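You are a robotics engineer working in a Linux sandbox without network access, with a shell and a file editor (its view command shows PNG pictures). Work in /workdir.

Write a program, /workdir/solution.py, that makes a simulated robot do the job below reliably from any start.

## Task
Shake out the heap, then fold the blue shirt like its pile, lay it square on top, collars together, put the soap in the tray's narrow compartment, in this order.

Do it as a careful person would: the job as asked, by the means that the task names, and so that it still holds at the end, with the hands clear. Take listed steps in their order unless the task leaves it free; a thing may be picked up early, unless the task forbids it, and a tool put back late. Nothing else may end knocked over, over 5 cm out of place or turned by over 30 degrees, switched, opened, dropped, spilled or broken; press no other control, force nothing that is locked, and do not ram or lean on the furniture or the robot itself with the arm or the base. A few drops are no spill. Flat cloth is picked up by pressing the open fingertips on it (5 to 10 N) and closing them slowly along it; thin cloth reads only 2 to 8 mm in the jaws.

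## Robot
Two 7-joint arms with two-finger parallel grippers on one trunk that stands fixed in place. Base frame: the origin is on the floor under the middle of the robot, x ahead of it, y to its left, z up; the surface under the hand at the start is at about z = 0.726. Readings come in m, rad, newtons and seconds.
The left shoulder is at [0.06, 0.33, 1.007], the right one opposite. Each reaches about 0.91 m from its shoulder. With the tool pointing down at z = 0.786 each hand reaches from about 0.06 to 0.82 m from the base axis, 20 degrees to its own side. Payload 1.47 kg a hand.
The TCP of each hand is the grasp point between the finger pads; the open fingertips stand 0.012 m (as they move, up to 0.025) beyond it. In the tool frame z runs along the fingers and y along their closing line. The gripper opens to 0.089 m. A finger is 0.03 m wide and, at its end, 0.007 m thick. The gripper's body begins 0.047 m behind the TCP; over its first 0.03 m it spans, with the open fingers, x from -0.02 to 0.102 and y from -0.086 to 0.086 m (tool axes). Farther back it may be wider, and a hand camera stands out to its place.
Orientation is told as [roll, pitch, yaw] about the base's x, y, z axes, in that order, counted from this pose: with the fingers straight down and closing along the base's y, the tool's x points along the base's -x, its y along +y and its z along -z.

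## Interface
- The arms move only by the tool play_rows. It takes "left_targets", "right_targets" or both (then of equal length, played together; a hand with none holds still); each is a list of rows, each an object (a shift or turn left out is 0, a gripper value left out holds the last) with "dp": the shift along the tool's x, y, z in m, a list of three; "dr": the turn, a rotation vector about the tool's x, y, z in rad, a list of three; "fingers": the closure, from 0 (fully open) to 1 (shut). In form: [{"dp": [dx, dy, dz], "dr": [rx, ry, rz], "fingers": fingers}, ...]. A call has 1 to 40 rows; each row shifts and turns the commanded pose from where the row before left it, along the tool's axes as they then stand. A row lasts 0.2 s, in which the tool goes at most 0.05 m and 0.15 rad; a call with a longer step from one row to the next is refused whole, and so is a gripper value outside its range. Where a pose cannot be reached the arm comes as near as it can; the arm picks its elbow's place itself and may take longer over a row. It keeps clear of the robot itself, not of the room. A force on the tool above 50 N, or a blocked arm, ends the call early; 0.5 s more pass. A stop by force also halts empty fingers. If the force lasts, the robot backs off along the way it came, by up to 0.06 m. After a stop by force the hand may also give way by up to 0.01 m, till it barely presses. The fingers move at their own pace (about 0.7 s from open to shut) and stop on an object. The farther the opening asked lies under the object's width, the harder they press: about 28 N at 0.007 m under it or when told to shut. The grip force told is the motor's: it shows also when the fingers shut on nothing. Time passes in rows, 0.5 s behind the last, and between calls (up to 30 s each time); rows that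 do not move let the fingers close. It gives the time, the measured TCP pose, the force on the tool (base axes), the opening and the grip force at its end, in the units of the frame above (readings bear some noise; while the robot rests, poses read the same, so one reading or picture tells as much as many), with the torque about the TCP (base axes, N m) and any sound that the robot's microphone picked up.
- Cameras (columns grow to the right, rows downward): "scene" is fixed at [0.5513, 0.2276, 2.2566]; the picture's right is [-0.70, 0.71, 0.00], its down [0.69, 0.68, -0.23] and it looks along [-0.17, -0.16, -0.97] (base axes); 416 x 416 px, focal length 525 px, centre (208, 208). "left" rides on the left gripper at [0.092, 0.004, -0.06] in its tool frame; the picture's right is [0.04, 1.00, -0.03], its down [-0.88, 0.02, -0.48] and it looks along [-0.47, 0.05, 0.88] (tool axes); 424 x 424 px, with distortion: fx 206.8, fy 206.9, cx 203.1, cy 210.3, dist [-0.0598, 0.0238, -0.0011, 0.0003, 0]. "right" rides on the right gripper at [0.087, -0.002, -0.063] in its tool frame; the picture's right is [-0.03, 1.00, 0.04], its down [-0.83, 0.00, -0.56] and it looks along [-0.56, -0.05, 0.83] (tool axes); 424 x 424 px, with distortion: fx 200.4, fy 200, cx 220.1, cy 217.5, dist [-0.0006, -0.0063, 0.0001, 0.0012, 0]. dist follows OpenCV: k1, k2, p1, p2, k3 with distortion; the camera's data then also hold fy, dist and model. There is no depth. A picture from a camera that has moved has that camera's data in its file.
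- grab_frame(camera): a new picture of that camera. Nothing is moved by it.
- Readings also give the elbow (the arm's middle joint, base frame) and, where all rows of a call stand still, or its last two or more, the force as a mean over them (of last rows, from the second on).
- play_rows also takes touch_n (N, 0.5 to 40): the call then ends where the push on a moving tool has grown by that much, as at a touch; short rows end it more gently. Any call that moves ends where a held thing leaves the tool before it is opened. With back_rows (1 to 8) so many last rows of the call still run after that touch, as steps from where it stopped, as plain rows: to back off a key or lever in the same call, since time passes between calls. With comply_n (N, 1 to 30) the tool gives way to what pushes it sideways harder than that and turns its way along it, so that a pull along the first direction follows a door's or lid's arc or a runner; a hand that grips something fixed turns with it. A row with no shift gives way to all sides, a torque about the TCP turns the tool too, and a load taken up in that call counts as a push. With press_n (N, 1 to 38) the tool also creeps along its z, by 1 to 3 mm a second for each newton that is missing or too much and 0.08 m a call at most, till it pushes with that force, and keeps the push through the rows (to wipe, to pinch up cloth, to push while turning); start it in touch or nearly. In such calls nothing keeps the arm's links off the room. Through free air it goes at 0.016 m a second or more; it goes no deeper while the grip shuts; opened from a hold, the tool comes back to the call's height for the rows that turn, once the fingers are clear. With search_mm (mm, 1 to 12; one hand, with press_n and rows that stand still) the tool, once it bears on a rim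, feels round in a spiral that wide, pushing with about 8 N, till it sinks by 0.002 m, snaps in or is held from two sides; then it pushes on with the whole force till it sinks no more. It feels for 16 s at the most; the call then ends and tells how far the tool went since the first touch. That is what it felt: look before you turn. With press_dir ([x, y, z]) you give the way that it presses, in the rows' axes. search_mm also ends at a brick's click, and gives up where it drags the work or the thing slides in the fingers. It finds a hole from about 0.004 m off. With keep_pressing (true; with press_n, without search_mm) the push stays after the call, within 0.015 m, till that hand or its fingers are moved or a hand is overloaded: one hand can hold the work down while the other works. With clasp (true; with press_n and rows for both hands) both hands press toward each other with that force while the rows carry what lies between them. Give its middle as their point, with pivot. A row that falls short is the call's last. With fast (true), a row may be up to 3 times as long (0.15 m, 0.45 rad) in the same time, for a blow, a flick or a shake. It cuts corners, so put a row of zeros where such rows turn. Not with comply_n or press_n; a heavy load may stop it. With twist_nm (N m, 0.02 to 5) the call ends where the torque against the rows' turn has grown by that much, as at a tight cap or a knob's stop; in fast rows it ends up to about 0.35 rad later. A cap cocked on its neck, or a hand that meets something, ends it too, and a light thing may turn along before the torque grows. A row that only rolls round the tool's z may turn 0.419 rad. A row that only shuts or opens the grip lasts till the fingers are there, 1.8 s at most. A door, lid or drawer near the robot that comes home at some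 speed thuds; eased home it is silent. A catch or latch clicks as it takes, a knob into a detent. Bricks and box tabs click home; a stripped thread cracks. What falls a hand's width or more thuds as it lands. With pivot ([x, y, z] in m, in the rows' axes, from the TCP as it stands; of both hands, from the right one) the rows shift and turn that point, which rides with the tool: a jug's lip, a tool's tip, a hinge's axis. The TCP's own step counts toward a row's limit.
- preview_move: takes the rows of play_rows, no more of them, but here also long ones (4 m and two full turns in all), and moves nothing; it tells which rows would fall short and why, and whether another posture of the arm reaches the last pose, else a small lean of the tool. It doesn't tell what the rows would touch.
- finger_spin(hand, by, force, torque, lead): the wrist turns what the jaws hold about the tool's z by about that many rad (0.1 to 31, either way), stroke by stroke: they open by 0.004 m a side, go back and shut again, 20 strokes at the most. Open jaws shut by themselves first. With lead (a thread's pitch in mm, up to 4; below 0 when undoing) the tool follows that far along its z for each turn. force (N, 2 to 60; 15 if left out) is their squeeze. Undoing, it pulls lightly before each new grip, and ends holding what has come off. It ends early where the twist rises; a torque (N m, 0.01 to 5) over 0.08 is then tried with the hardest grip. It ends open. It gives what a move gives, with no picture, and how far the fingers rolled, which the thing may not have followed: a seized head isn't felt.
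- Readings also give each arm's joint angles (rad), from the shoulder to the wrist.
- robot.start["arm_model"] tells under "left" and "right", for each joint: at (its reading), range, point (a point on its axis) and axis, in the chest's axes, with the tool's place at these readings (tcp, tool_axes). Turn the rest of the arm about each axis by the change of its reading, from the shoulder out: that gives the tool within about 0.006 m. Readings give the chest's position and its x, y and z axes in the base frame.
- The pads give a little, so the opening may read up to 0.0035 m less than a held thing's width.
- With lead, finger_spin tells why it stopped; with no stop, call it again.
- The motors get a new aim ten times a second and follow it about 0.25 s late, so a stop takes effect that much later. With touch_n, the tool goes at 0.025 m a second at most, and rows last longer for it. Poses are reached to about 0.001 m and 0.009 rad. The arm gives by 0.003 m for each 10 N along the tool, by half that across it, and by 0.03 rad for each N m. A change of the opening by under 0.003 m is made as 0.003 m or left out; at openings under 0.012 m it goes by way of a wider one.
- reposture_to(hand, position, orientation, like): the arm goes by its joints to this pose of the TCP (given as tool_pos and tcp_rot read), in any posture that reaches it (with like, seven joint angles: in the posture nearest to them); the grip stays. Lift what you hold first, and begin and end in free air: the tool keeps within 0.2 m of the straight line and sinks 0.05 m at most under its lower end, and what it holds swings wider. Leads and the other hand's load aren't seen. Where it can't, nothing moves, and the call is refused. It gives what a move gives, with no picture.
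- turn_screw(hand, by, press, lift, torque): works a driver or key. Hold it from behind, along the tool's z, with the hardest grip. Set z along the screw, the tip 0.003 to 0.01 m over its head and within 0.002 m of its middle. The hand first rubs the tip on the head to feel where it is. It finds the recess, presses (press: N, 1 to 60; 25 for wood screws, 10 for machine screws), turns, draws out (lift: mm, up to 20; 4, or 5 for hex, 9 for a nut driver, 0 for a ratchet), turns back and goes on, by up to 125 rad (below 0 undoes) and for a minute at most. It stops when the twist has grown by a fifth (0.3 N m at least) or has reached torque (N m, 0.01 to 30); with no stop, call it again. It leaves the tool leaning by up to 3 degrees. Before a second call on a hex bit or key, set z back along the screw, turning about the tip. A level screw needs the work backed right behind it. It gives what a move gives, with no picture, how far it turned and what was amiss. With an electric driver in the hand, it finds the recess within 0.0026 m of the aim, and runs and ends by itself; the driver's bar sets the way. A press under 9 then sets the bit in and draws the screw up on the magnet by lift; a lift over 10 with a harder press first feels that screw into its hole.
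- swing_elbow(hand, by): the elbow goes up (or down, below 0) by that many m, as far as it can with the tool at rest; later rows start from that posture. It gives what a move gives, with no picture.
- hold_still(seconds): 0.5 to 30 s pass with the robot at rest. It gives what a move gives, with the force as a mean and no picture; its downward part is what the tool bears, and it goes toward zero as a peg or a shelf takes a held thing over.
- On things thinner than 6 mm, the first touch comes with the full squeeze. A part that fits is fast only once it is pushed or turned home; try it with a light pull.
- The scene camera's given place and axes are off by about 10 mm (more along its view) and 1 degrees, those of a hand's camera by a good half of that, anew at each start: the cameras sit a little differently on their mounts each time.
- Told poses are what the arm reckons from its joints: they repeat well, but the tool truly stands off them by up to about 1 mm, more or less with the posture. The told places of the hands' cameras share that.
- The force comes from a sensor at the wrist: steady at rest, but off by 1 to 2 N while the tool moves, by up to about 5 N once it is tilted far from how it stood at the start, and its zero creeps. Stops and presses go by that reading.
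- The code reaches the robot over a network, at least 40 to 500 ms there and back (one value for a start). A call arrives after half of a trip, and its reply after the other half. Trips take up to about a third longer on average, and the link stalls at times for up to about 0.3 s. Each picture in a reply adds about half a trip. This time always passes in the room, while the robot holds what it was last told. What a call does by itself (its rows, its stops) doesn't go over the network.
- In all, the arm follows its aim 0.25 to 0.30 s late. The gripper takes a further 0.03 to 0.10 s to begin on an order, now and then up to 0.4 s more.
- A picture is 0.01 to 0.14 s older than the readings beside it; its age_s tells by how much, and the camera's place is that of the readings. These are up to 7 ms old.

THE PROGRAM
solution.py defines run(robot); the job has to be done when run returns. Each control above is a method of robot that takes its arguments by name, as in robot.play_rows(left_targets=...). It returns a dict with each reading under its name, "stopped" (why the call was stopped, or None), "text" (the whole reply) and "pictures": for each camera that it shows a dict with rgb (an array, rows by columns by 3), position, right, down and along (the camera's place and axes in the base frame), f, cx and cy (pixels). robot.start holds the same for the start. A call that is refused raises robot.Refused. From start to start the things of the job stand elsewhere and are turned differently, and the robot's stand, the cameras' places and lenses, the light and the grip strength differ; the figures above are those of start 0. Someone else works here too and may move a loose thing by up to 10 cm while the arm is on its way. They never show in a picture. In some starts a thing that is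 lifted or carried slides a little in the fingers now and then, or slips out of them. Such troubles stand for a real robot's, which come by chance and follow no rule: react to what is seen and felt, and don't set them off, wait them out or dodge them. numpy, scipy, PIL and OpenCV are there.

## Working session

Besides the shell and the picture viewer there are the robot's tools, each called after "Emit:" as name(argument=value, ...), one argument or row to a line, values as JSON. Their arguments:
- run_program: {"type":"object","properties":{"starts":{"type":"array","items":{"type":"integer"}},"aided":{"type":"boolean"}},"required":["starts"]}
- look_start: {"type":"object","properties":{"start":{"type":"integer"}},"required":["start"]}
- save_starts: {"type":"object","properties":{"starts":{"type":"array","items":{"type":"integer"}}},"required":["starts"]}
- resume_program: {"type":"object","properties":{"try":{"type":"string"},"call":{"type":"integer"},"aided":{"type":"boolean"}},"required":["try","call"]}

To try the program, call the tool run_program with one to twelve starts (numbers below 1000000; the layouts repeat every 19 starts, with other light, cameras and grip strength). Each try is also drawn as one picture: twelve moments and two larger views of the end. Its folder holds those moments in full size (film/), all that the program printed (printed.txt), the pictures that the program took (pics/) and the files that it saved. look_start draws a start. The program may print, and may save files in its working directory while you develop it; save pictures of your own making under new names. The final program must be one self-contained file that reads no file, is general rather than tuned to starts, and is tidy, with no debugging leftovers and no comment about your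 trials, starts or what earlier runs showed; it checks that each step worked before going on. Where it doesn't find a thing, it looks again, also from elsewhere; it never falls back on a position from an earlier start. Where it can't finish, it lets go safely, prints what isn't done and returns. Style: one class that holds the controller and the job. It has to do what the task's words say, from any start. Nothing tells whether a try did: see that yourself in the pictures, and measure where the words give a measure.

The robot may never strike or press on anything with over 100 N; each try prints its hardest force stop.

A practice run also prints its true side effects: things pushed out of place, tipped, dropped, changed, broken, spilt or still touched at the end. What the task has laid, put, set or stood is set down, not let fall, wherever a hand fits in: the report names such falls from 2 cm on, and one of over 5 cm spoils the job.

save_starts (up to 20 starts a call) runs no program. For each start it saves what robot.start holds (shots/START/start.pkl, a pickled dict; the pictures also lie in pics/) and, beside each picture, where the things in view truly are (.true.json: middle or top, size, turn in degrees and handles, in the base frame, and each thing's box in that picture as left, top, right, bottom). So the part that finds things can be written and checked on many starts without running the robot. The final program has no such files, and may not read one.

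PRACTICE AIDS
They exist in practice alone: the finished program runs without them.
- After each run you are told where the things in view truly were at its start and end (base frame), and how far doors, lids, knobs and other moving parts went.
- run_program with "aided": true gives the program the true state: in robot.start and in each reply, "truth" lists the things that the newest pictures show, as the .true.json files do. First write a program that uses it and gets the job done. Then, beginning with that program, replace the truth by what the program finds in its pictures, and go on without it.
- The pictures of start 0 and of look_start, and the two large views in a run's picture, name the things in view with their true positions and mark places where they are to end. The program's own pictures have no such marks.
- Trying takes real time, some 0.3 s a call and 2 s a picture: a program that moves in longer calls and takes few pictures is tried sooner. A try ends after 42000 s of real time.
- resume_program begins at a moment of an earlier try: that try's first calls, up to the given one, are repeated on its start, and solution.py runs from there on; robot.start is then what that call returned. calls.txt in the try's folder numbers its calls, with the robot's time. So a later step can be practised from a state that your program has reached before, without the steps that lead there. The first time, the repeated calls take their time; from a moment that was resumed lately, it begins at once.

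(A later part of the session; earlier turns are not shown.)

```bash
cd /workdir; for r in 220 228 230 225 227; do echo == $r; grep -B7 -A1 'LET GO the soap' runs/035_start$r/log.txt | cut -c1-210; done
```

```text
== 220
[224] pic right locate_soap/look_at
   find_soap Box(centre=([0.263, 0.077]), angle=(0.0006018366025524191), size=([0.078, 0.05 ]))
[225] travel/reposture 1s t=415.3  r:[0.263 0.077 0.155] w=88.7 F=[0.5 0.1 0.5]
[226] soap_to_tray/carry_soap 4s t=420.5  r:[0.262 0.077 0.039] w=72.0 F=[0.3 0.3 0.2]
[227] soap_to_tray/carry_soap 2s t=422.3  row 1 (right hand): the force on the tool changed by as much as was asked; the  r:[0.264 0.077 0.018] w=72.0 F=[0.1 0.3 0.4]
[228] soap_to_tray/carry_soap 1s t=423.1  r:[0.264 0.077 0.022] w=72.0 F=[0.2 0.2 0.4]
[229] soap_to_tray/carry_soap 1s t=424.5  r:[0.264 0.077 0.023] w=0.0 F=[0.2 0.2 0.3]
LET GO the soap is not in the jaws
[230] let_go/let_go 1s t=425.5  l:[0.297 0.443 0.432] w=88.3 F=[-0.1 -0.2 -0.4] r:[0.264 0.077 0.023] w=30.0 F=[0.2 0.3 0.3]
== 228
[208] pic left locate_soap/look_at
   find_soap Box(centre=([0.385, 0.479]), angle=(-0.0023981633974475836), size=([0.074, 0.046]))
[209] travel/reposture 2s t=393.8  l:[0.385 0.479 0.15 ] w=88.9 F=[ 0.1  0.5 -0.3]
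[210] store_soap/carry_soap 4s t=399.0  l:[0.384 0.479 0.035] w=72.2 F=[0.3 0.4 0. ]
[211] store_soap/carry_soap 1s t=400.8  l:[0.384 0.479 0.005] w=72.2 F=[ 0.3  0.7 -0.3]
[212] store_soap/carry_soap 2s t=402.5  l:[0.384 0.479 0.005] w=44.1 F=[ 0.5  0.8 -0.2]
[213] store_soap/carry_soap 2s t=404.6  row 7 (left hand): the held thing left the tool; the commanded pose is now the  l:[0.357 0.429 0.123] w=0.0 F=[ 0.4  0.4 -0.1]
LET GO the soap is not in the jaws
[214] let_go/let_go 1s t=405.8  l:[0.357 0.429 0.123] w=30.0 F=[ 0.   0.8 -0.1] r:[ 0.118 -0.357  0.541] w=88.9 F=[-0.  -0.1  0.1]
== 230
[210] pic left locate_soap/look_at
   find_soap Box(centre=([0.392, 0.47 ]), angle=(-0.08339816339744766), size=([0.073, 0.044]))
[211] travel/reposture 2s t=432.3  l:[0.393 0.47  0.15 ] w=88.8 F=[-0.1 -0.3  0.6]
[212] store_soap/carry_soap 4s t=437.6  l:[0.392 0.471 0.035] w=72.2 F=[-0.2 -0.5  0.9]
[213] store_soap/carry_soap 1s t=439.5  l:[0.392 0.47  0.005] w=72.2 F=[-0.  -0.4  1.2]
[214] store_soap/carry_soap 2s t=441.4  l:[0.392 0.47  0.005] w=43.3 F=[-0.2 -0.4  0.9]
[215] store_soap/carry_soap 6s t=445.8  row 19 (left hand): the held thing left the tool; the commanded pose is now the l:[0.202 0.086 0.053] w=0.0 F=[-0.  -0.7  1.2] heard: thud
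LET GO the soap is not in the jaws
[216] let_go/let_go 1s t=447.2  l:[0.202 0.087 0.053] w=30.0 F=[-0.3 -0.4  0.7] r:[ 0.159 -0.362  0.541] w=88.8 F=[-0.6 -0.5  0.4]
== 225
[30] pic left locate_soap/look_at
   find_soap Box(centre=([0.118, 0.4  ]), angle=(-0.5393981633974481), size=([0.081, 0.051]))
[31] travel/reposture 1s t=50.6  l:[0.118 0.399 0.149] w=88.8 F=[-0.2 -0.   0. ]
[32] clear_bench/carry_soap 4s t=55.9  l:[0.119 0.401 0.035] w=72.0 F=[ 0.2 -0.3  0.1]
[33] clear_bench/carry_soap 2s t=58.3  row 1 (left hand): the force on the tool changed by as much as was asked; the c l:[0.119 0.398 0.007] w=72.0 F=[0.8 0.1 0.9]
[34] clear_bench/carry_soap 1s t=59.2  l:[0.118 0.399 0.012] w=72.0 F=[0.1 0.  0.1]
[35] clear_bench/carry_soap 1s t=60.8  l:[0.118 0.399 0.012] w=0.0 F=[0.1 0.  0.1]
LET GO the soap is not in the jaws
[36] let_go/let_go 1s t=62.1  l:[0.118 0.399 0.012] w=30.0 F=[0. 0. 0.] r:[ 0.172 -0.318  0.542] w=88.8 F=[-0.2  0.3  0.1]
== 227
[42] pic left locate_soap/look_at
   find_soap Box(centre=([0.09 , 0.477]), angle=(1.0313981633974485), size=([0.071, 0.05 ]))
[43] travel/reposture 1s t=59.1  l:[0.09  0.477 0.152] w=88.9 F=[-0.   0.3  0. ]
[44] clear_bench/carry_soap 4s t=64.3  l:[0.091 0.478 0.035] w=71.6 F=[0.1 0.2 0.1]
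[45] clear_bench/carry_soap 2s t=65.9  row 1 (left hand): the force on the tool changed by as much as was asked; the c l:[0.092 0.478 0.02 ] w=72.0 F=[0.3 0.2 1.4]
[46] clear_bench/carry_soap 1s t=66.7  l:[0.091 0.477 0.024] w=71.6 F=[ 0.2  0.2 -0.1]
[47] clear_bench/carry_soap 1s t=68.1  l:[0.091 0.477 0.026] w=0.0 F=[-1.3  0.7  3.9]
LET GO the soap is not in the jaws
[48] let_go/let_go 2s t=69.7  l:[0.092 0.477 0.027] w=29.5 F=[ 1.  -0.6  1.3] r:[ 0.158 -0.314  0.542] w=88.9 F=[-0.2 -0.1 -0.3]
--
[52] pic left locate_soap/look_at
   find_soap Box(centre=([0.093, 0.475]), angle=(1.0283981633974486), size=([0.071, 0.05 ]))
[53] travel/reposture 1s t=78.0  l:[0.092 0.475 0.151] w=88.9 F=[-0.2  0.1 -0.3]
[54] clear_bench/carry_soap 4s t=83.2  l:[0.094 0.474 0.036] w=71.6 F=[ 0.5  0.5 -0.1]
[55] clear_bench/carry_soap 1s t=84.8  row 1 (left hand): the force on the tool changed by as much as was asked; the c l:[0.093 0.474 0.02 ] w=72.0 F=[-0.4  0.7  1.1]
[56] clear_bench/carry_soap 1s t=85.6  l:[0.093 0.475 0.024] w=71.6 F=[ 0.2  0.2 -0.2]
[57] clear_bench/carry_soap 2s t=87.0  l:[0.093 0.474 0.026] w=0.0 F=[-0.5 -0.8  5.5]
LET GO the soap is not in the jaws
[58] let_go/let_go 2s t=88.4  l:[0.093 0.474 0.027] w=29.9 F=[-0.4 -0.3  2.2] r:[ 0.158 -0.314  0.542] w=88.9 F=[-0.5 -0.4  0.2]
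--
[62] pic left locate_soap/look_at
   find_soap Box(centre=([0.093, 0.474]), angle=(1.0433981633974485), size=([0.071, 0.05 ]))
[63] travel/reposture 1s t=96.3  l:[0.094 0.474 0.151] w=88.9 F=[-0.   0.4  0.2]
[64] clear_bench/carry_soap 4s t=101.5  l:[0.093 0.475 0.036] w=71.6 F=[-0.2  0.2  0.2]
[65] clear_bench/carry_soap 2s t=103.1  row 1 (left hand): the force on the tool changed by as much as was asked; the c l:[0.093 0.475 0.02 ] w=71.6 F=[-0.3 -0.1  1.3]
[66] clear_bench/carry_soap 1s t=103.9  l:[0.093 0.475 0.025] w=71.6 F=[0.3 0.  0. ]
[67] clear_bench/carry_soap 2s t=105.3  l:[0.094 0.474 0.026] w=0.0 F=[ 1.3 -0.3  2.6]
LET GO the soap is not in the jaws
[68] let_go/let_go 1s t=106.5  l:[0.094 0.474 0.026] w=29.9 F=[0.5 0.  4.2] r:[ 0.158 -0.314  0.542] w=88.9 F=[-0.5 -0.   0.4]
--
[72] pic left locate_soap/look_at
   find_soap Box(centre=([0.096, 0.47 ]), angle=(1.0643981633974486), size=([0.071, 0.049]))
[73] travel/reposture 1s t=114.7  l:[0.096 0.47  0.151] w=88.6 F=[0.2 0.3 0.2]
[74] clear_bench/carry_soap 4s t=120.0  l:[0.096 0.47  0.036] w=71.6 F=[0.5 0.1 0. ]
[75] clear_bench/carry_soap 1s t=121.7  row 1 (left hand): the force on the tool changed by as much as was asked; the c l:[0.096 0.47  0.02 ] w=71.6 F=[-0.2 -0.5  2.3]
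[76] clear_bench/carry_soap 1s t=122.5  l:[0.096 0.47  0.024] w=71.6 F=[ 0.3  0.3 -0.2]
[77] clear_bench/carry_soap 1s t=123.8  l:[0.097 0.47  0.026] w=0.0 F=[0.3 1.1 3.4]
LET GO the soap is not in the jaws
[78] let_go/let_go 1s t=124.8  l:[0.097 0.47  0.026] w=29.9 F=[ 0.4 -0.6  3.9] r:[ 0.158 -0.314  0.542] w=88.9 F=[-0.2 -0.1 -0.2]
```

```bash
cd /workdir; ./lg 035_227 18 100 | cut -c1-200 | grep -v let_go; ls runs/035_start227/pics | tr '\n' ' '
```

```text
[18] pic right work/survey
[19] pic scene work/survey
[20] pic right locate_tray/look_at
 find_tray Box(centre=([.299, -.401]), angle=(-.005398163397447586), size=([.496, .324]))
 find_pile Box(centre=([.33 , -.402]), angle=(.0012036732051048382), size=([.348, .284]))
[22] pic right locate_tray/look_at
 find_tray Box(centre=([.283, -.398]), angle=(.03420367320510487), size=([.497, .323]))
 find_pile Box(centre=([.315, -.399]), angle=(.0468055098076573), size=([.349, .284]))
 find_basket (Box(centre=([.383, .455]), angle=(-.01999999999999935), size=([.285, .222])), (.08600000000000002))
[25] pic left put_basket/look_at
[27] pic left put_basket/look_at
 find_basket (Box(centre=([.382, .457]), angle=(-.03999999999999937), size=([.285, .222])), (.08600000000000002))
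[29] put_basket/move_basket 1s t=43.1 l:[.311 .349 .094] w=50.0 [.3 -1. -.2]
[30] put_basket/move_basket 1s t=45.1 l:[.31 .349 .058] w=50.0 [.4 -.8 .1]
[31] put_basket/move_basket 2s t=46.7 l:[.31 .349 .058] w=3.2 [-.5 -.8 .7]
[32] put_basket/move_basket 2s t=48.0 l:[.355 .358 .059] w=2.9 [-.3 -.3 -1.6]
[33] put_basket/move_basket 1s t=49.2 l:[.355 .358 .06] w=40.0 [.4 -.8 -.7]
[34] put_basket/move_basket 1s t=50.8 l:[.325 .359 .159] w=88.9 [.1 -.7 -.5]
[36] pic left put_basket/look_at
[38] pic left put_basket/look_at
 find_basket (Box(centre=([.428, .471]), angle=(6.661338147750939e-16), size=([.288, .225])), (.08600000000000002))
[40] pic left locate_soap/look_at
 find_soap Box(centre=([.09 , .476]), angle=(1.0313981633974485), size=([.071, .051]))
[42] pic left locate_soap/look_at
 find_soap Box(centre=([.09 , .477]), angle=(1.0313981633974485), size=([.071, .05]))
[44] clear_bench/carry_soap 4s t=64.3 l:[.091 .478 .035] w=71.6 [.1 .2 .1]
[45] clear_bench/carry_soap 2s t=65.9 row 1 (left hand): TOUCH l:[.092 .478 .02] w=72.0 [.3 .2 1.4]
[46] clear_bench/carry_soap 1s t=66.7 l:[.091 .477 .024] w=71.6 [.2 .2 -.1]
[47] clear_bench/carry_soap 1s t=68.1 l:[.091 .477 .026] w=.0 [-1.3 .7 3.9]
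LET GO the soap is not in the jaws
[52] pic left locate_soap/look_at
 find_soap Box(centre=([.093, .475]), angle=(1.0283981633974486), size=([.071, .05]))
[54] clear_bench/carry_soap 4s t=83.2 l:[.094 .474 .036] w=71.6 [.5 .5 -.1]
[55] clear_bench/carry_soap 1s t=84.8 row 1 (left hand): TOUCH l:[.093 .474 .02] w=72.0 [-.4 .7 1.1]
[56] clear_bench/carry_soap 1s t=85.6 l:[.093 .475 .024] w=71.6 [.2 .2 -.2]
[57] clear_bench/carry_soap 2s t=87.0 l:[.093 .474 .026] w=.0 [-.5 -.8 5.5]
LET GO the soap is not in the jaws
[62] pic left locate_soap/look_at
 find_soap Box(centre=([.093, .474]), angle=(1.0433981633974485), size=([.071, .05]))
[64] clear_bench/carry_soap 4s t=101.5 l:[.093 .475 .036] w=71.6 [-.2 .2 .2]
[65] clear_bench/carry_soap 2s t=103.1 row 1 (left hand): TOUCH l:[.093 .475 .02] w=71.6 [-.3 -.1 1.3]
[66] clear_bench/carry_soap 1s t=103.9 l:[.093 .475 .025] w=71.6 [.3 . .]
[67] clear_bench/carry_soap 2s t=105.3 l:[.094 .474 .026] w=.0 [1.3 -.3 2.6]
LET GO the soap is not in the jaws
[72] pic left locate_soap/look_at
 find_soap Box(centre=([.096, .47]), angle=(1.0643981633974486), size=([.071, .049]))
[74] clear_bench/carry_soap 4s t=120.0 l:[.096 .47 .036] w=71.6 [.5 .1 .]
[75] clear_bench/carry_soap 1s t=121.7 row 1 (left hand): TOUCH l:[.096 .47 .02] w=71.6 [-.2 -.5 2.3]
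[76] clear_bench/carry_soap 1s t=122.5 l:[.096 .47 .024] w=71.6 [.3 .3 -.2]
[77] clear_bench/carry_soap 1s t=123.8 l:[.097 .47 .026] w=.0 [.3 1.1 3.4]
LET GO the soap is not in the jaws
[82] pic left locate_soap/look_at
 find_soap Box(centre=([.099, .465]), angle=(1.1063981633974485), size=([.07 , .049]))
[84] clear_bench/carry_soap 4s t=139.0 l:[.099 .465 .036] w=71.6 [.1 .2 .5]
[85] clear_bench/carry_soap 1s t=140.8 l:[.099 .465 .005] w=71.6 [.5 . .5]
[86] clear_bench/carry_soap 2s t=142.5 l:[.099 .465 .005] w=42.1 [.2 .3 .]
[87] clear_bench/carry_soap 6s t=147.7 l:[.389 .472 .032] w=41.8 [. . -.9]
[88] clear_bench/carry_soap 2s t=149.5 row 1 (left hand): TOUCH l:[.387 .471 .012] w=41.8 [.2 .3 1.]
[89] clear_bench/carry_soap 1s t=150.5 l:[.387 .471 .011] w=54.0 [.3 .3 .1]
[90] clear_bench/carry_soap 2s t=152.9 l:[.387 .471 .151] w=88.9 [.1 .1 .]
[92] pic left locate_soap/look_at
 find_soap Box(centre=([.386, .471]), angle=(.0006018366025524191), size=([.068, .042]))
[94] pic left put_basket/look_at
[96] pic left put_basket/look_at
 find_basket (Box(centre=([.427, .473]), angle=(6.661338147750939e-16), size=([.288, .222])), (.08600000000000002))
[98] put_basket/move_basket 1s t=161.3 l:[.358 .362 .093] w=50.0 [.4 -.8 .1]
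[99] put_basket/move_basket 1s t=163.3 l:[.358 .361 .058] w=50.0 [.4 -1. -.2]
[100] put_basket/move_basket 2s t=164.5 l:[.358 .361 .058] w=3.2 [.9 -1.1 .3]
000_left.json 000_left.png 000_right.json 000_right.png 000_scene.json 000_scene.png 002_right.json 002_right.png 006_left.json 006_left.png 007_right.json 007_right.png 011_left.json 011_left.png 012_right.json 012_right.png 016_left.json 016_left.png 017_right.json 017_right.png 020_left.json 020_left.png 021_right.json 021_right.png 022_scene.json 022_scene.png 023_right.json 023_right.png 026_right.json 026_right.png 030_left.json 030_left.png 032_left.json 032_left.png 043_left.json 043_left.png 046_left.json 046_left.png 048_left.json 048_left.png 050_left.json 050_left.png 064_left.json 064_left.png 077_left.json 077_left.png 089_left.json 089_left.png 102_left.json 102_left.png 114_left.json 114_left.png 117_left.json 117_left.png 119_left.json 119_left.png 129_left.json 129_left.png 131_left.json 131_left.png 138_left.json 138_left.png 149_left.json 149_left.png 165_left.json 165_left.png 176_right.json 176_right.png 193_left.json 193_left.png 210_left.json 210_left.png 220_right.json 220_right.png 235_left.json 235_left.png 250_left.json 250_left.png 259_right.json 259_right.png 
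```

```bash
cd /workdir; ./lg 035_221 112 210 | cut -c1-220 | grep -v pat_packet; ls runs/035_start221/ | tr '\n' ' '; cat sim/sh.py
```

```text
[112] pic left spread_shirt/locate_shirt
FIT [.199 .462 4.71] -.004 .28
 best_grips ({'left': ([.4 , .428]), 'right': ([.428, -.114])}, (.5387337253449425), (.09493675169549494), (.0))
[114] pic right front_shows/look_at
NECK .13 False
[117] spread_shirt/pinch 10s t=221.9 l:[.399 .428 .003] w=45.2 [.4 -.2 .8] r:[.427 -.115 .003] w=45.2 [-.3 -. 1.4]
[118] spread_shirt/pinch 13s t=222.8 l:[.4 .428 .002] w=45.6 [-1.1 -.3 4.3] r:[.428 -.115 .003] w=45.6 [-1. -.7 4.1]
[119] spread_shirt/pinch 149s t=230.3 l:[.4 .429 .027] w=6.0 [.4 -1. -.4] r:[.427 -.115 .03] w=4.4 [-.3 .4 .2]
[120] spread_shirt/hang 56s t=233.6 l:[.252 .405 .67] w=4.4 [.4 -.9 -1.3] r:[.25 -.114 .67] w=4.4 [-.9 .5 -.2]
[121] spread_shirt/hang 27s t=235.3 l:[.249 .432 .671] w=4.4 [.4 -1.7 -1.3] r:[.25 -.115 .67] w=4.4 [-.8 1.6 -.4]
[122] hang/shake 33s t=237.3 l:[.25 .432 .67] w=4.4 [.8 -1.1 -2.2] r:[.25 -.115 .669] w=4.4 [-.7 1.4 -.5]
[123] lay_towards/lay 86s t=241.9 l:[.031 .434 .023] w=4.4 [.8 -1.3 .1] r:[.033 -.117 .022] w=4.4 [.5 .4 -.6]
[124] lay/release 31s t=244.6 l:[.032 .434 .162] w=88.8 [.4 .2 -.2] r:[.033 -.118 .162] w=88.4 [-.3 -.5 .]
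[127] pic left spread_shirt/locate_shirt
FIT [.189 .471 4.742] .006 .25
 best_grips ({'left': ([.394, .462]), 'right': ([.434, -.09])}, (.5387337253449425), (.0597367593368104), (.0))
[129] pic right front_shows/look_at
NECK .54 False
[132] spread_shirt/pinch 13s t=260.4 l:[.394 .463 .002] w=45.2 [.9 -.6 2.4] r:[.433 -.09 .004] w=44.8 [-1.2 . .5]
[133] spread_shirt/pinch 15s t=261.2 l:[.394 .463 .002] w=45.2 [-.5 -.3 3.3] r:[.434 -.09 .003] w=45.2 [-1.3 -.9 4.4]
[134] spread_shirt/pinch 152s t=268.2 l:[.393 .462 .027] w=4.4 [. -2.1 -1.] r:[.432 -.09 .027] w=4.0 [-.6 .9 -.9]
[135] spread_shirt/hang 57s t=271.5 l:[.247 .403 .672] w=4.4 [.4 -.9 -1.5] r:[.247 -.118 .673] w=4.0 [-1.2 .5 -.3]
[136] spread_shirt/hang 26s t=273.2 l:[.251 .432 .669] w=4.4 [.2 -1.6 -1.2] r:[.251 -.116 .669] w=4.0 [-.7 1.5 -.2]
[137] spread_shirt/hang 14s t=274.2 l:[.25 .461 .671] w=4.4 [.4 -4.6 -1.3] r:[.249 -.113 .669] w=4.0 [-.9 4.8 -.5]
[138] spread_shirt/hang 13s t=275.1 l:[.25 .443 .67] w=4.4 [.4 -2.7 -1.6] r:[.251 -.118 .671] w=4.0 [-.8 2.6 .]
[139] hang/shake 31s t=276.9 l:[.251 .442 .669] w=4.4 [.4 -2.6 -1.9] r:[.251 -.118 .67] w=4.0 [-1.1 2.5 -.5]
[140] lay_away/lay 97s t=282.4 l:[.492 .443 .022] w=4.4 [-.3 -2.4 -.3] r:[.492 -.116 .023] w=4.0 [-.8 1.6 .8]
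[141] lay/release 23s t=285.9 l:[.492 .444 .162] w=88.8 [.5 -.3 -.4] r:[.492 -.117 .162] w=88.4 [-.5 -.1 .2]
[144] pic left spread_shirt/locate_shirt
OUTLINE [.29 .474 -1.618] [0 2 0 2 3 4 -5 3 -5 -3 -2 0 -3 -4 -5 -5 -4 -4 -3 -1 20 17 14 6 -5 -3 2 4 3 4 -4 -4 -2 -3 -1 -2 -2 0 1 0 -3 -9 2 0 2 1 0 -1 0 0]
REFUSED ['travel', 'reposture'] it found no way there; nothing moved
REFUSED ['travel', 'reposture'] it found no way there; nothing moved
[146] pinch/travel 2s t=297.1 l:[.492 .141 .148] w=44.8 [.2 -.3 -.6] r:[.057 .163 .139] w=44.8 [-.2 .2 -.1]
[147] fold_across/pinch 11s t=298.8 l:[.493 .141 .008] w=45.2 [1.1 .4 1.8] r:[.058 .161 .001] w=45.2 [-.6 .2 3.3]
[148] fold_across/pinch 17s t=299.7 l:[.493 .141 .008] w=45.2 [-.3 .2 2.9] r:[.058 .161 .001] w=45.2 [-.7 -1.4 6.]
[149] fold_across/pinch 14s t=300.5 l:[.494 .141 .008] w=45.2 [-1.5 .7 5.] r:[.058 .161 .001] w=45.2 [-1.4 -.9 6.3]
[150] fold_across/pinch 172s t=308.0 l:[.494 .142 .033] w=4.0 [-.2 -.4 -.7] r:[.059 .161 .027] w=4.0 [.1 .1 -.1]
[151] stack_shirt/fold_across 79s t=311.8 l:[.23 .419 .398] w=4.0 [1.2 -.5 -1.4] r:[.229 -.017 .4] w=4.0 [-.6 .2 -.9]
[152] straighten/reposture 34s t=313.9 r:[.229 -.016 .399] w=4.0 [.1 -.3 -.4]
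[153] fold_across/lay 106s t=319.0 l:[.046 .417 .016] w=4.4 [2.3 -.3 2.5] r:[.046 -.016 .016] w=3.6 [.8 .1 1.6]
[154] lay/release 37s t=322.5 l:[.046 .418 .155] w=88.8 [1.1 .1 -.3] r:[.046 -.017 .155] w=88.8 [-.1 -.2 .3]
[157] pic left side_fold_line/locate_shirt
LINE [.062 .072] [.324 .072] -.07600000000000073
[158] pic left side_fold_line/locate_shirt
LINE [.062 .072] [.324 .072] -.07600000000000073
[159] pic right locate_tray/look_at
 find_tray Box(centre=([.286, -.398]), angle=(-.0011944901923427453), size=([.524, .344]))
 find_pile Box(centre=([.319, -.398]), angle=(.014407346410209687), size=([.344, .282]))
[161] put_tray/turn_tray 1s t=331.7 r:[.027 -.467 .02] w=88.8 [-.1 .2 .5]
[162] put_tray/turn_tray 3s t=334.8 row 11 (right hand): TOUCH r:[.027 -.468 -.008] w=88.8 [-.1 .2 2.4]
[163] put_tray/turn_tray 18s t=340.1 r:[.105 -.113 -.007] w=89.2 [2.1 -4.2 2.7]
[164] put_tray/turn_tray 1s t=341.2 r:[.105 -.113 -.007] w=88.8 [.5 -.6 .1]
[165] put_tray/turn_tray 1s t=342.2 r:[.105 -.113 .143] w=88.8 [.1 -.4 .6]
[167] pic right locate_tray/look_at
 find_tray Box(centre=([.186, -.373]), angle=(-1.5551944901923442), size=([.524, .344]))
 find_pile Box(centre=([.181, -.405]), angle=(-1.5335926535897917), size=([.35 , .275]))
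[168] pic left side_fold_line/locate_shirt
LINE [.062 .075] [.324 .075] -.07600000000000073
[171] fold_onto_pile/pinch 33s t=353.1 l:[.061 .074 .004] w=60.0 [.4 .1 .4] r:[.323 .075 .005] w=59.6 [. -.1 1.]
[172] fold_onto_pile/pinch 20s t=354.0 l:[.061 .074 .001] w=60.0 [-.5 .9 4.2] r:[.323 .076 .003] w=60.0 [-.8 -1. 3.8]
[173] fold_onto_pile/pinch 96s t=357.2 l:[.061 .074 .029] w=7.6 [.4 .2 -.3] r:[.322 .076 .03] w=6.8 [-.2 -.1 .7]
[174] stack_shirt/fold_onto_pile 112s t=361.5 l:[.074 -.258 .575] w=7.6 [-.3 -5. -1.5] r:[.084 -.525 .574] w=6.8 [-. 4.9 .3]
[175] stack_shirt/fold_onto_pile 132s t=366.2 l:[.071 -.261 .075] w=7.2 [.4 -4.3 .1] r:[.078 -.535 .073] w=6.8 [.4 4.3 .7]
[176] fold_onto_pile/release 90s t=370.0 l:[.071 -.258 .213] w=88.8 [.3 .1 -.3] r:[.078 -.535 .212] w=88.8 [-.5 -.1 .8]
[200] pic right check_packet/look_at
[201] pic right check_packet/look_at
LET GO the folded shirt sticks out over its pile
[202] let_go/let_go 1s t=414.9 l:[.091 .17 .56] w=88.8 [.1 -.1 -.7] r:[.072 -.384 .434] w=88.8 [-.5 .2 .4]
[203] let_go/let_go 1s t=415.9 l:[.091 .171 .56] w=88.8 [. -.3 -.5] r:[.072 -.384 .434] w=88.8 [-.1 .1 .6]
[205] pic left take_back/locate_shirt
[206] pic right take_back/locate_shirt
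[207] pic scene take_back/locate_shirt
[210] hoist/pinch 14s t=424.4 r:[.181 -.405 .052] w=45.6 [-1.2 -.1 6.7]
log.txt pics printed.txt solution.py v073.png v097.png v112.png v127.png v144.png v157.png v158.png v168.png v200.png v207.png import sys,glob,cv2,numpy as np
ds=sum([sorted(glob.glob(a if '/' in a else '/tmp/sim/'+a)) for a in sys.argv[2:]],[]); n=int(sys.argv[1]); rows=[]
for d in ds:
    f=sorted(glob.glob(d+'/v*.png')); f=f[n:] if n<0 else f; ims=[cv2.putText(cv2.imread(x),d.split('/')[-1].replace('start','')+':'+x[-7:-4],(5,30),0,1,(0,255,255),2) for x in f]
    while len(ims)%abs(n): ims.append(ims[0]*0)
    rows+=[np.hstack(ims[i:i+abs(n)]) for i in range(0,len(ims),abs(n))]
im=np.vstack(rows); k=min(1,1950/max(im.shape)); cv2.imwrite('/workdir/dbg/t.png',cv2.resize(im,None,fx=k,fy=k,interpolation=cv2.INTER_AREA))
```

```bash
cd /workdir; ls runs/035_start221/pics | tail -12 | tr '\n' ' '; python3 - <<'E'
import cv2, numpy as np, glob
a=[cv2.resize(cv2.imread(f'runs/035_start227/pics/{n}_left.png'),None,fx=1.5,fy=1.5) for n in ('050','102','114')]
p=sorted(glob.glob('runs/035_start221/pics/*_right.png'))
b=[cv2.resize(cv2.imread(p[-2]),None,fx=1.5,fy=1.5)]+[cv2.resize(cv2.copyMakeBorder(cv2.imread(f'runs/035_start221/{n}.png'),0,240,0,0,0),(636,636)) for n in ('v200','v168')]
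cv2.imwrite('dbg/t.png',np.vstack([np.hstack(a),np.hstack(b)]))
E
```

```text
204_left.json 204_left.png 239_right.json 239_right.png 240_right.json 240_right.png 244_left.json 244_left.png 245_right.json 245_right.png 246_scene.json 246_scene.png 
```

View /workdir/dbg/t.png

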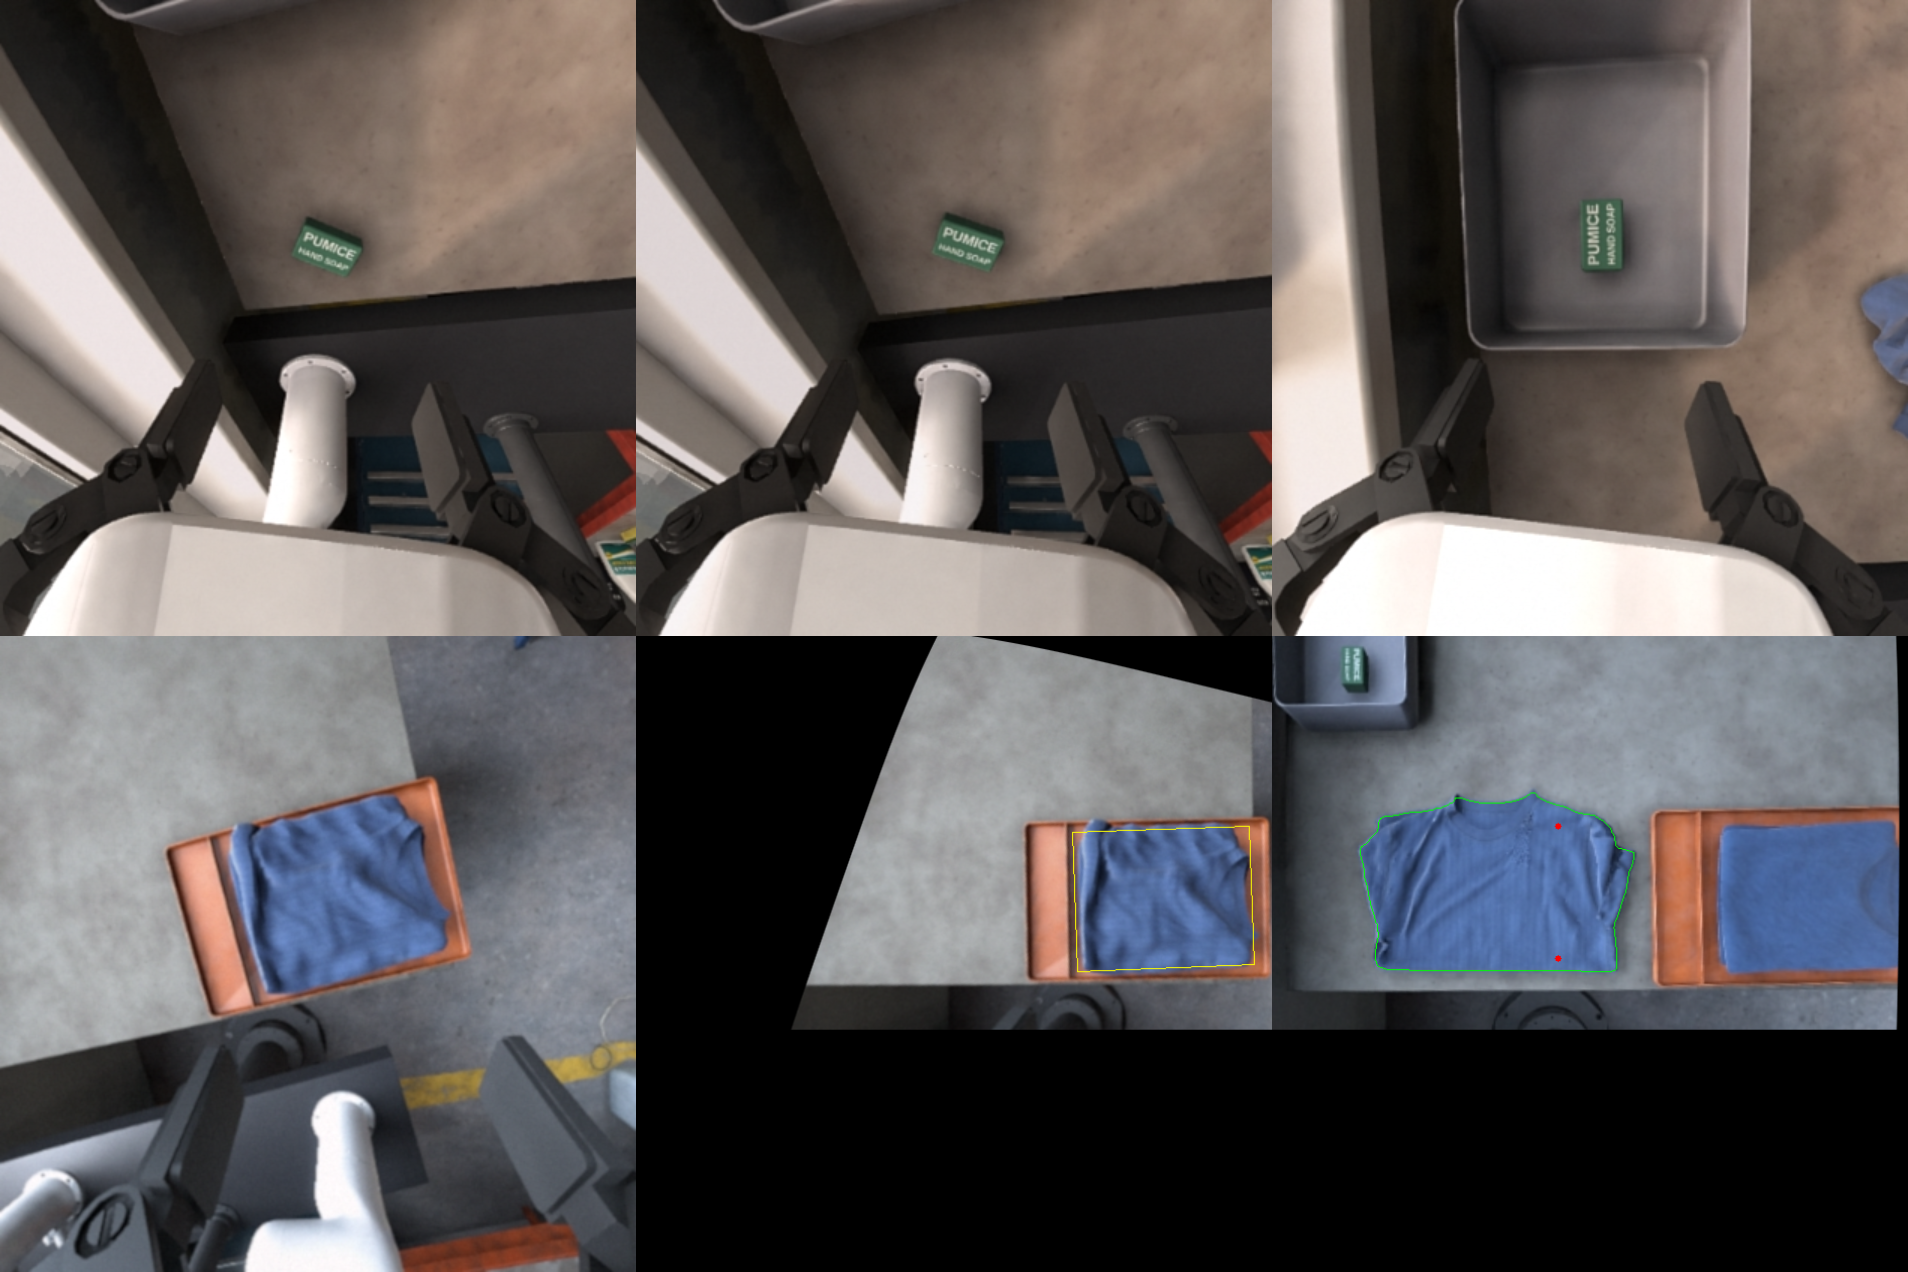

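```bash
cd /workdir; grep -h feel_bench runs/035_start227/log.txt | cut -c1-200; python3 sim/sh.py 5 'runs/035_start226' 'runs/035_start227' 'runs/035_start229'
```

```text
[109] clear_bench/feel_bench 1s t=178.0  l:[0.199 0.421 0.013] w=11.5 F=[-0.   0.1 -0.1]
[110] clear_bench/feel_bench 2s t=180.3  row 9 (left hand): the force on the tool changed by as much as was asked; the c l:[ 0.2    0.42  -0.001] w=11.5 F=[0.1 0.1 0.3]
[111] clear_bench/feel_bench 1s t=182.1  l:[0.2   0.421 0.15 ] w=88.9 F=[ 0.3  0.2 -0.1]
```

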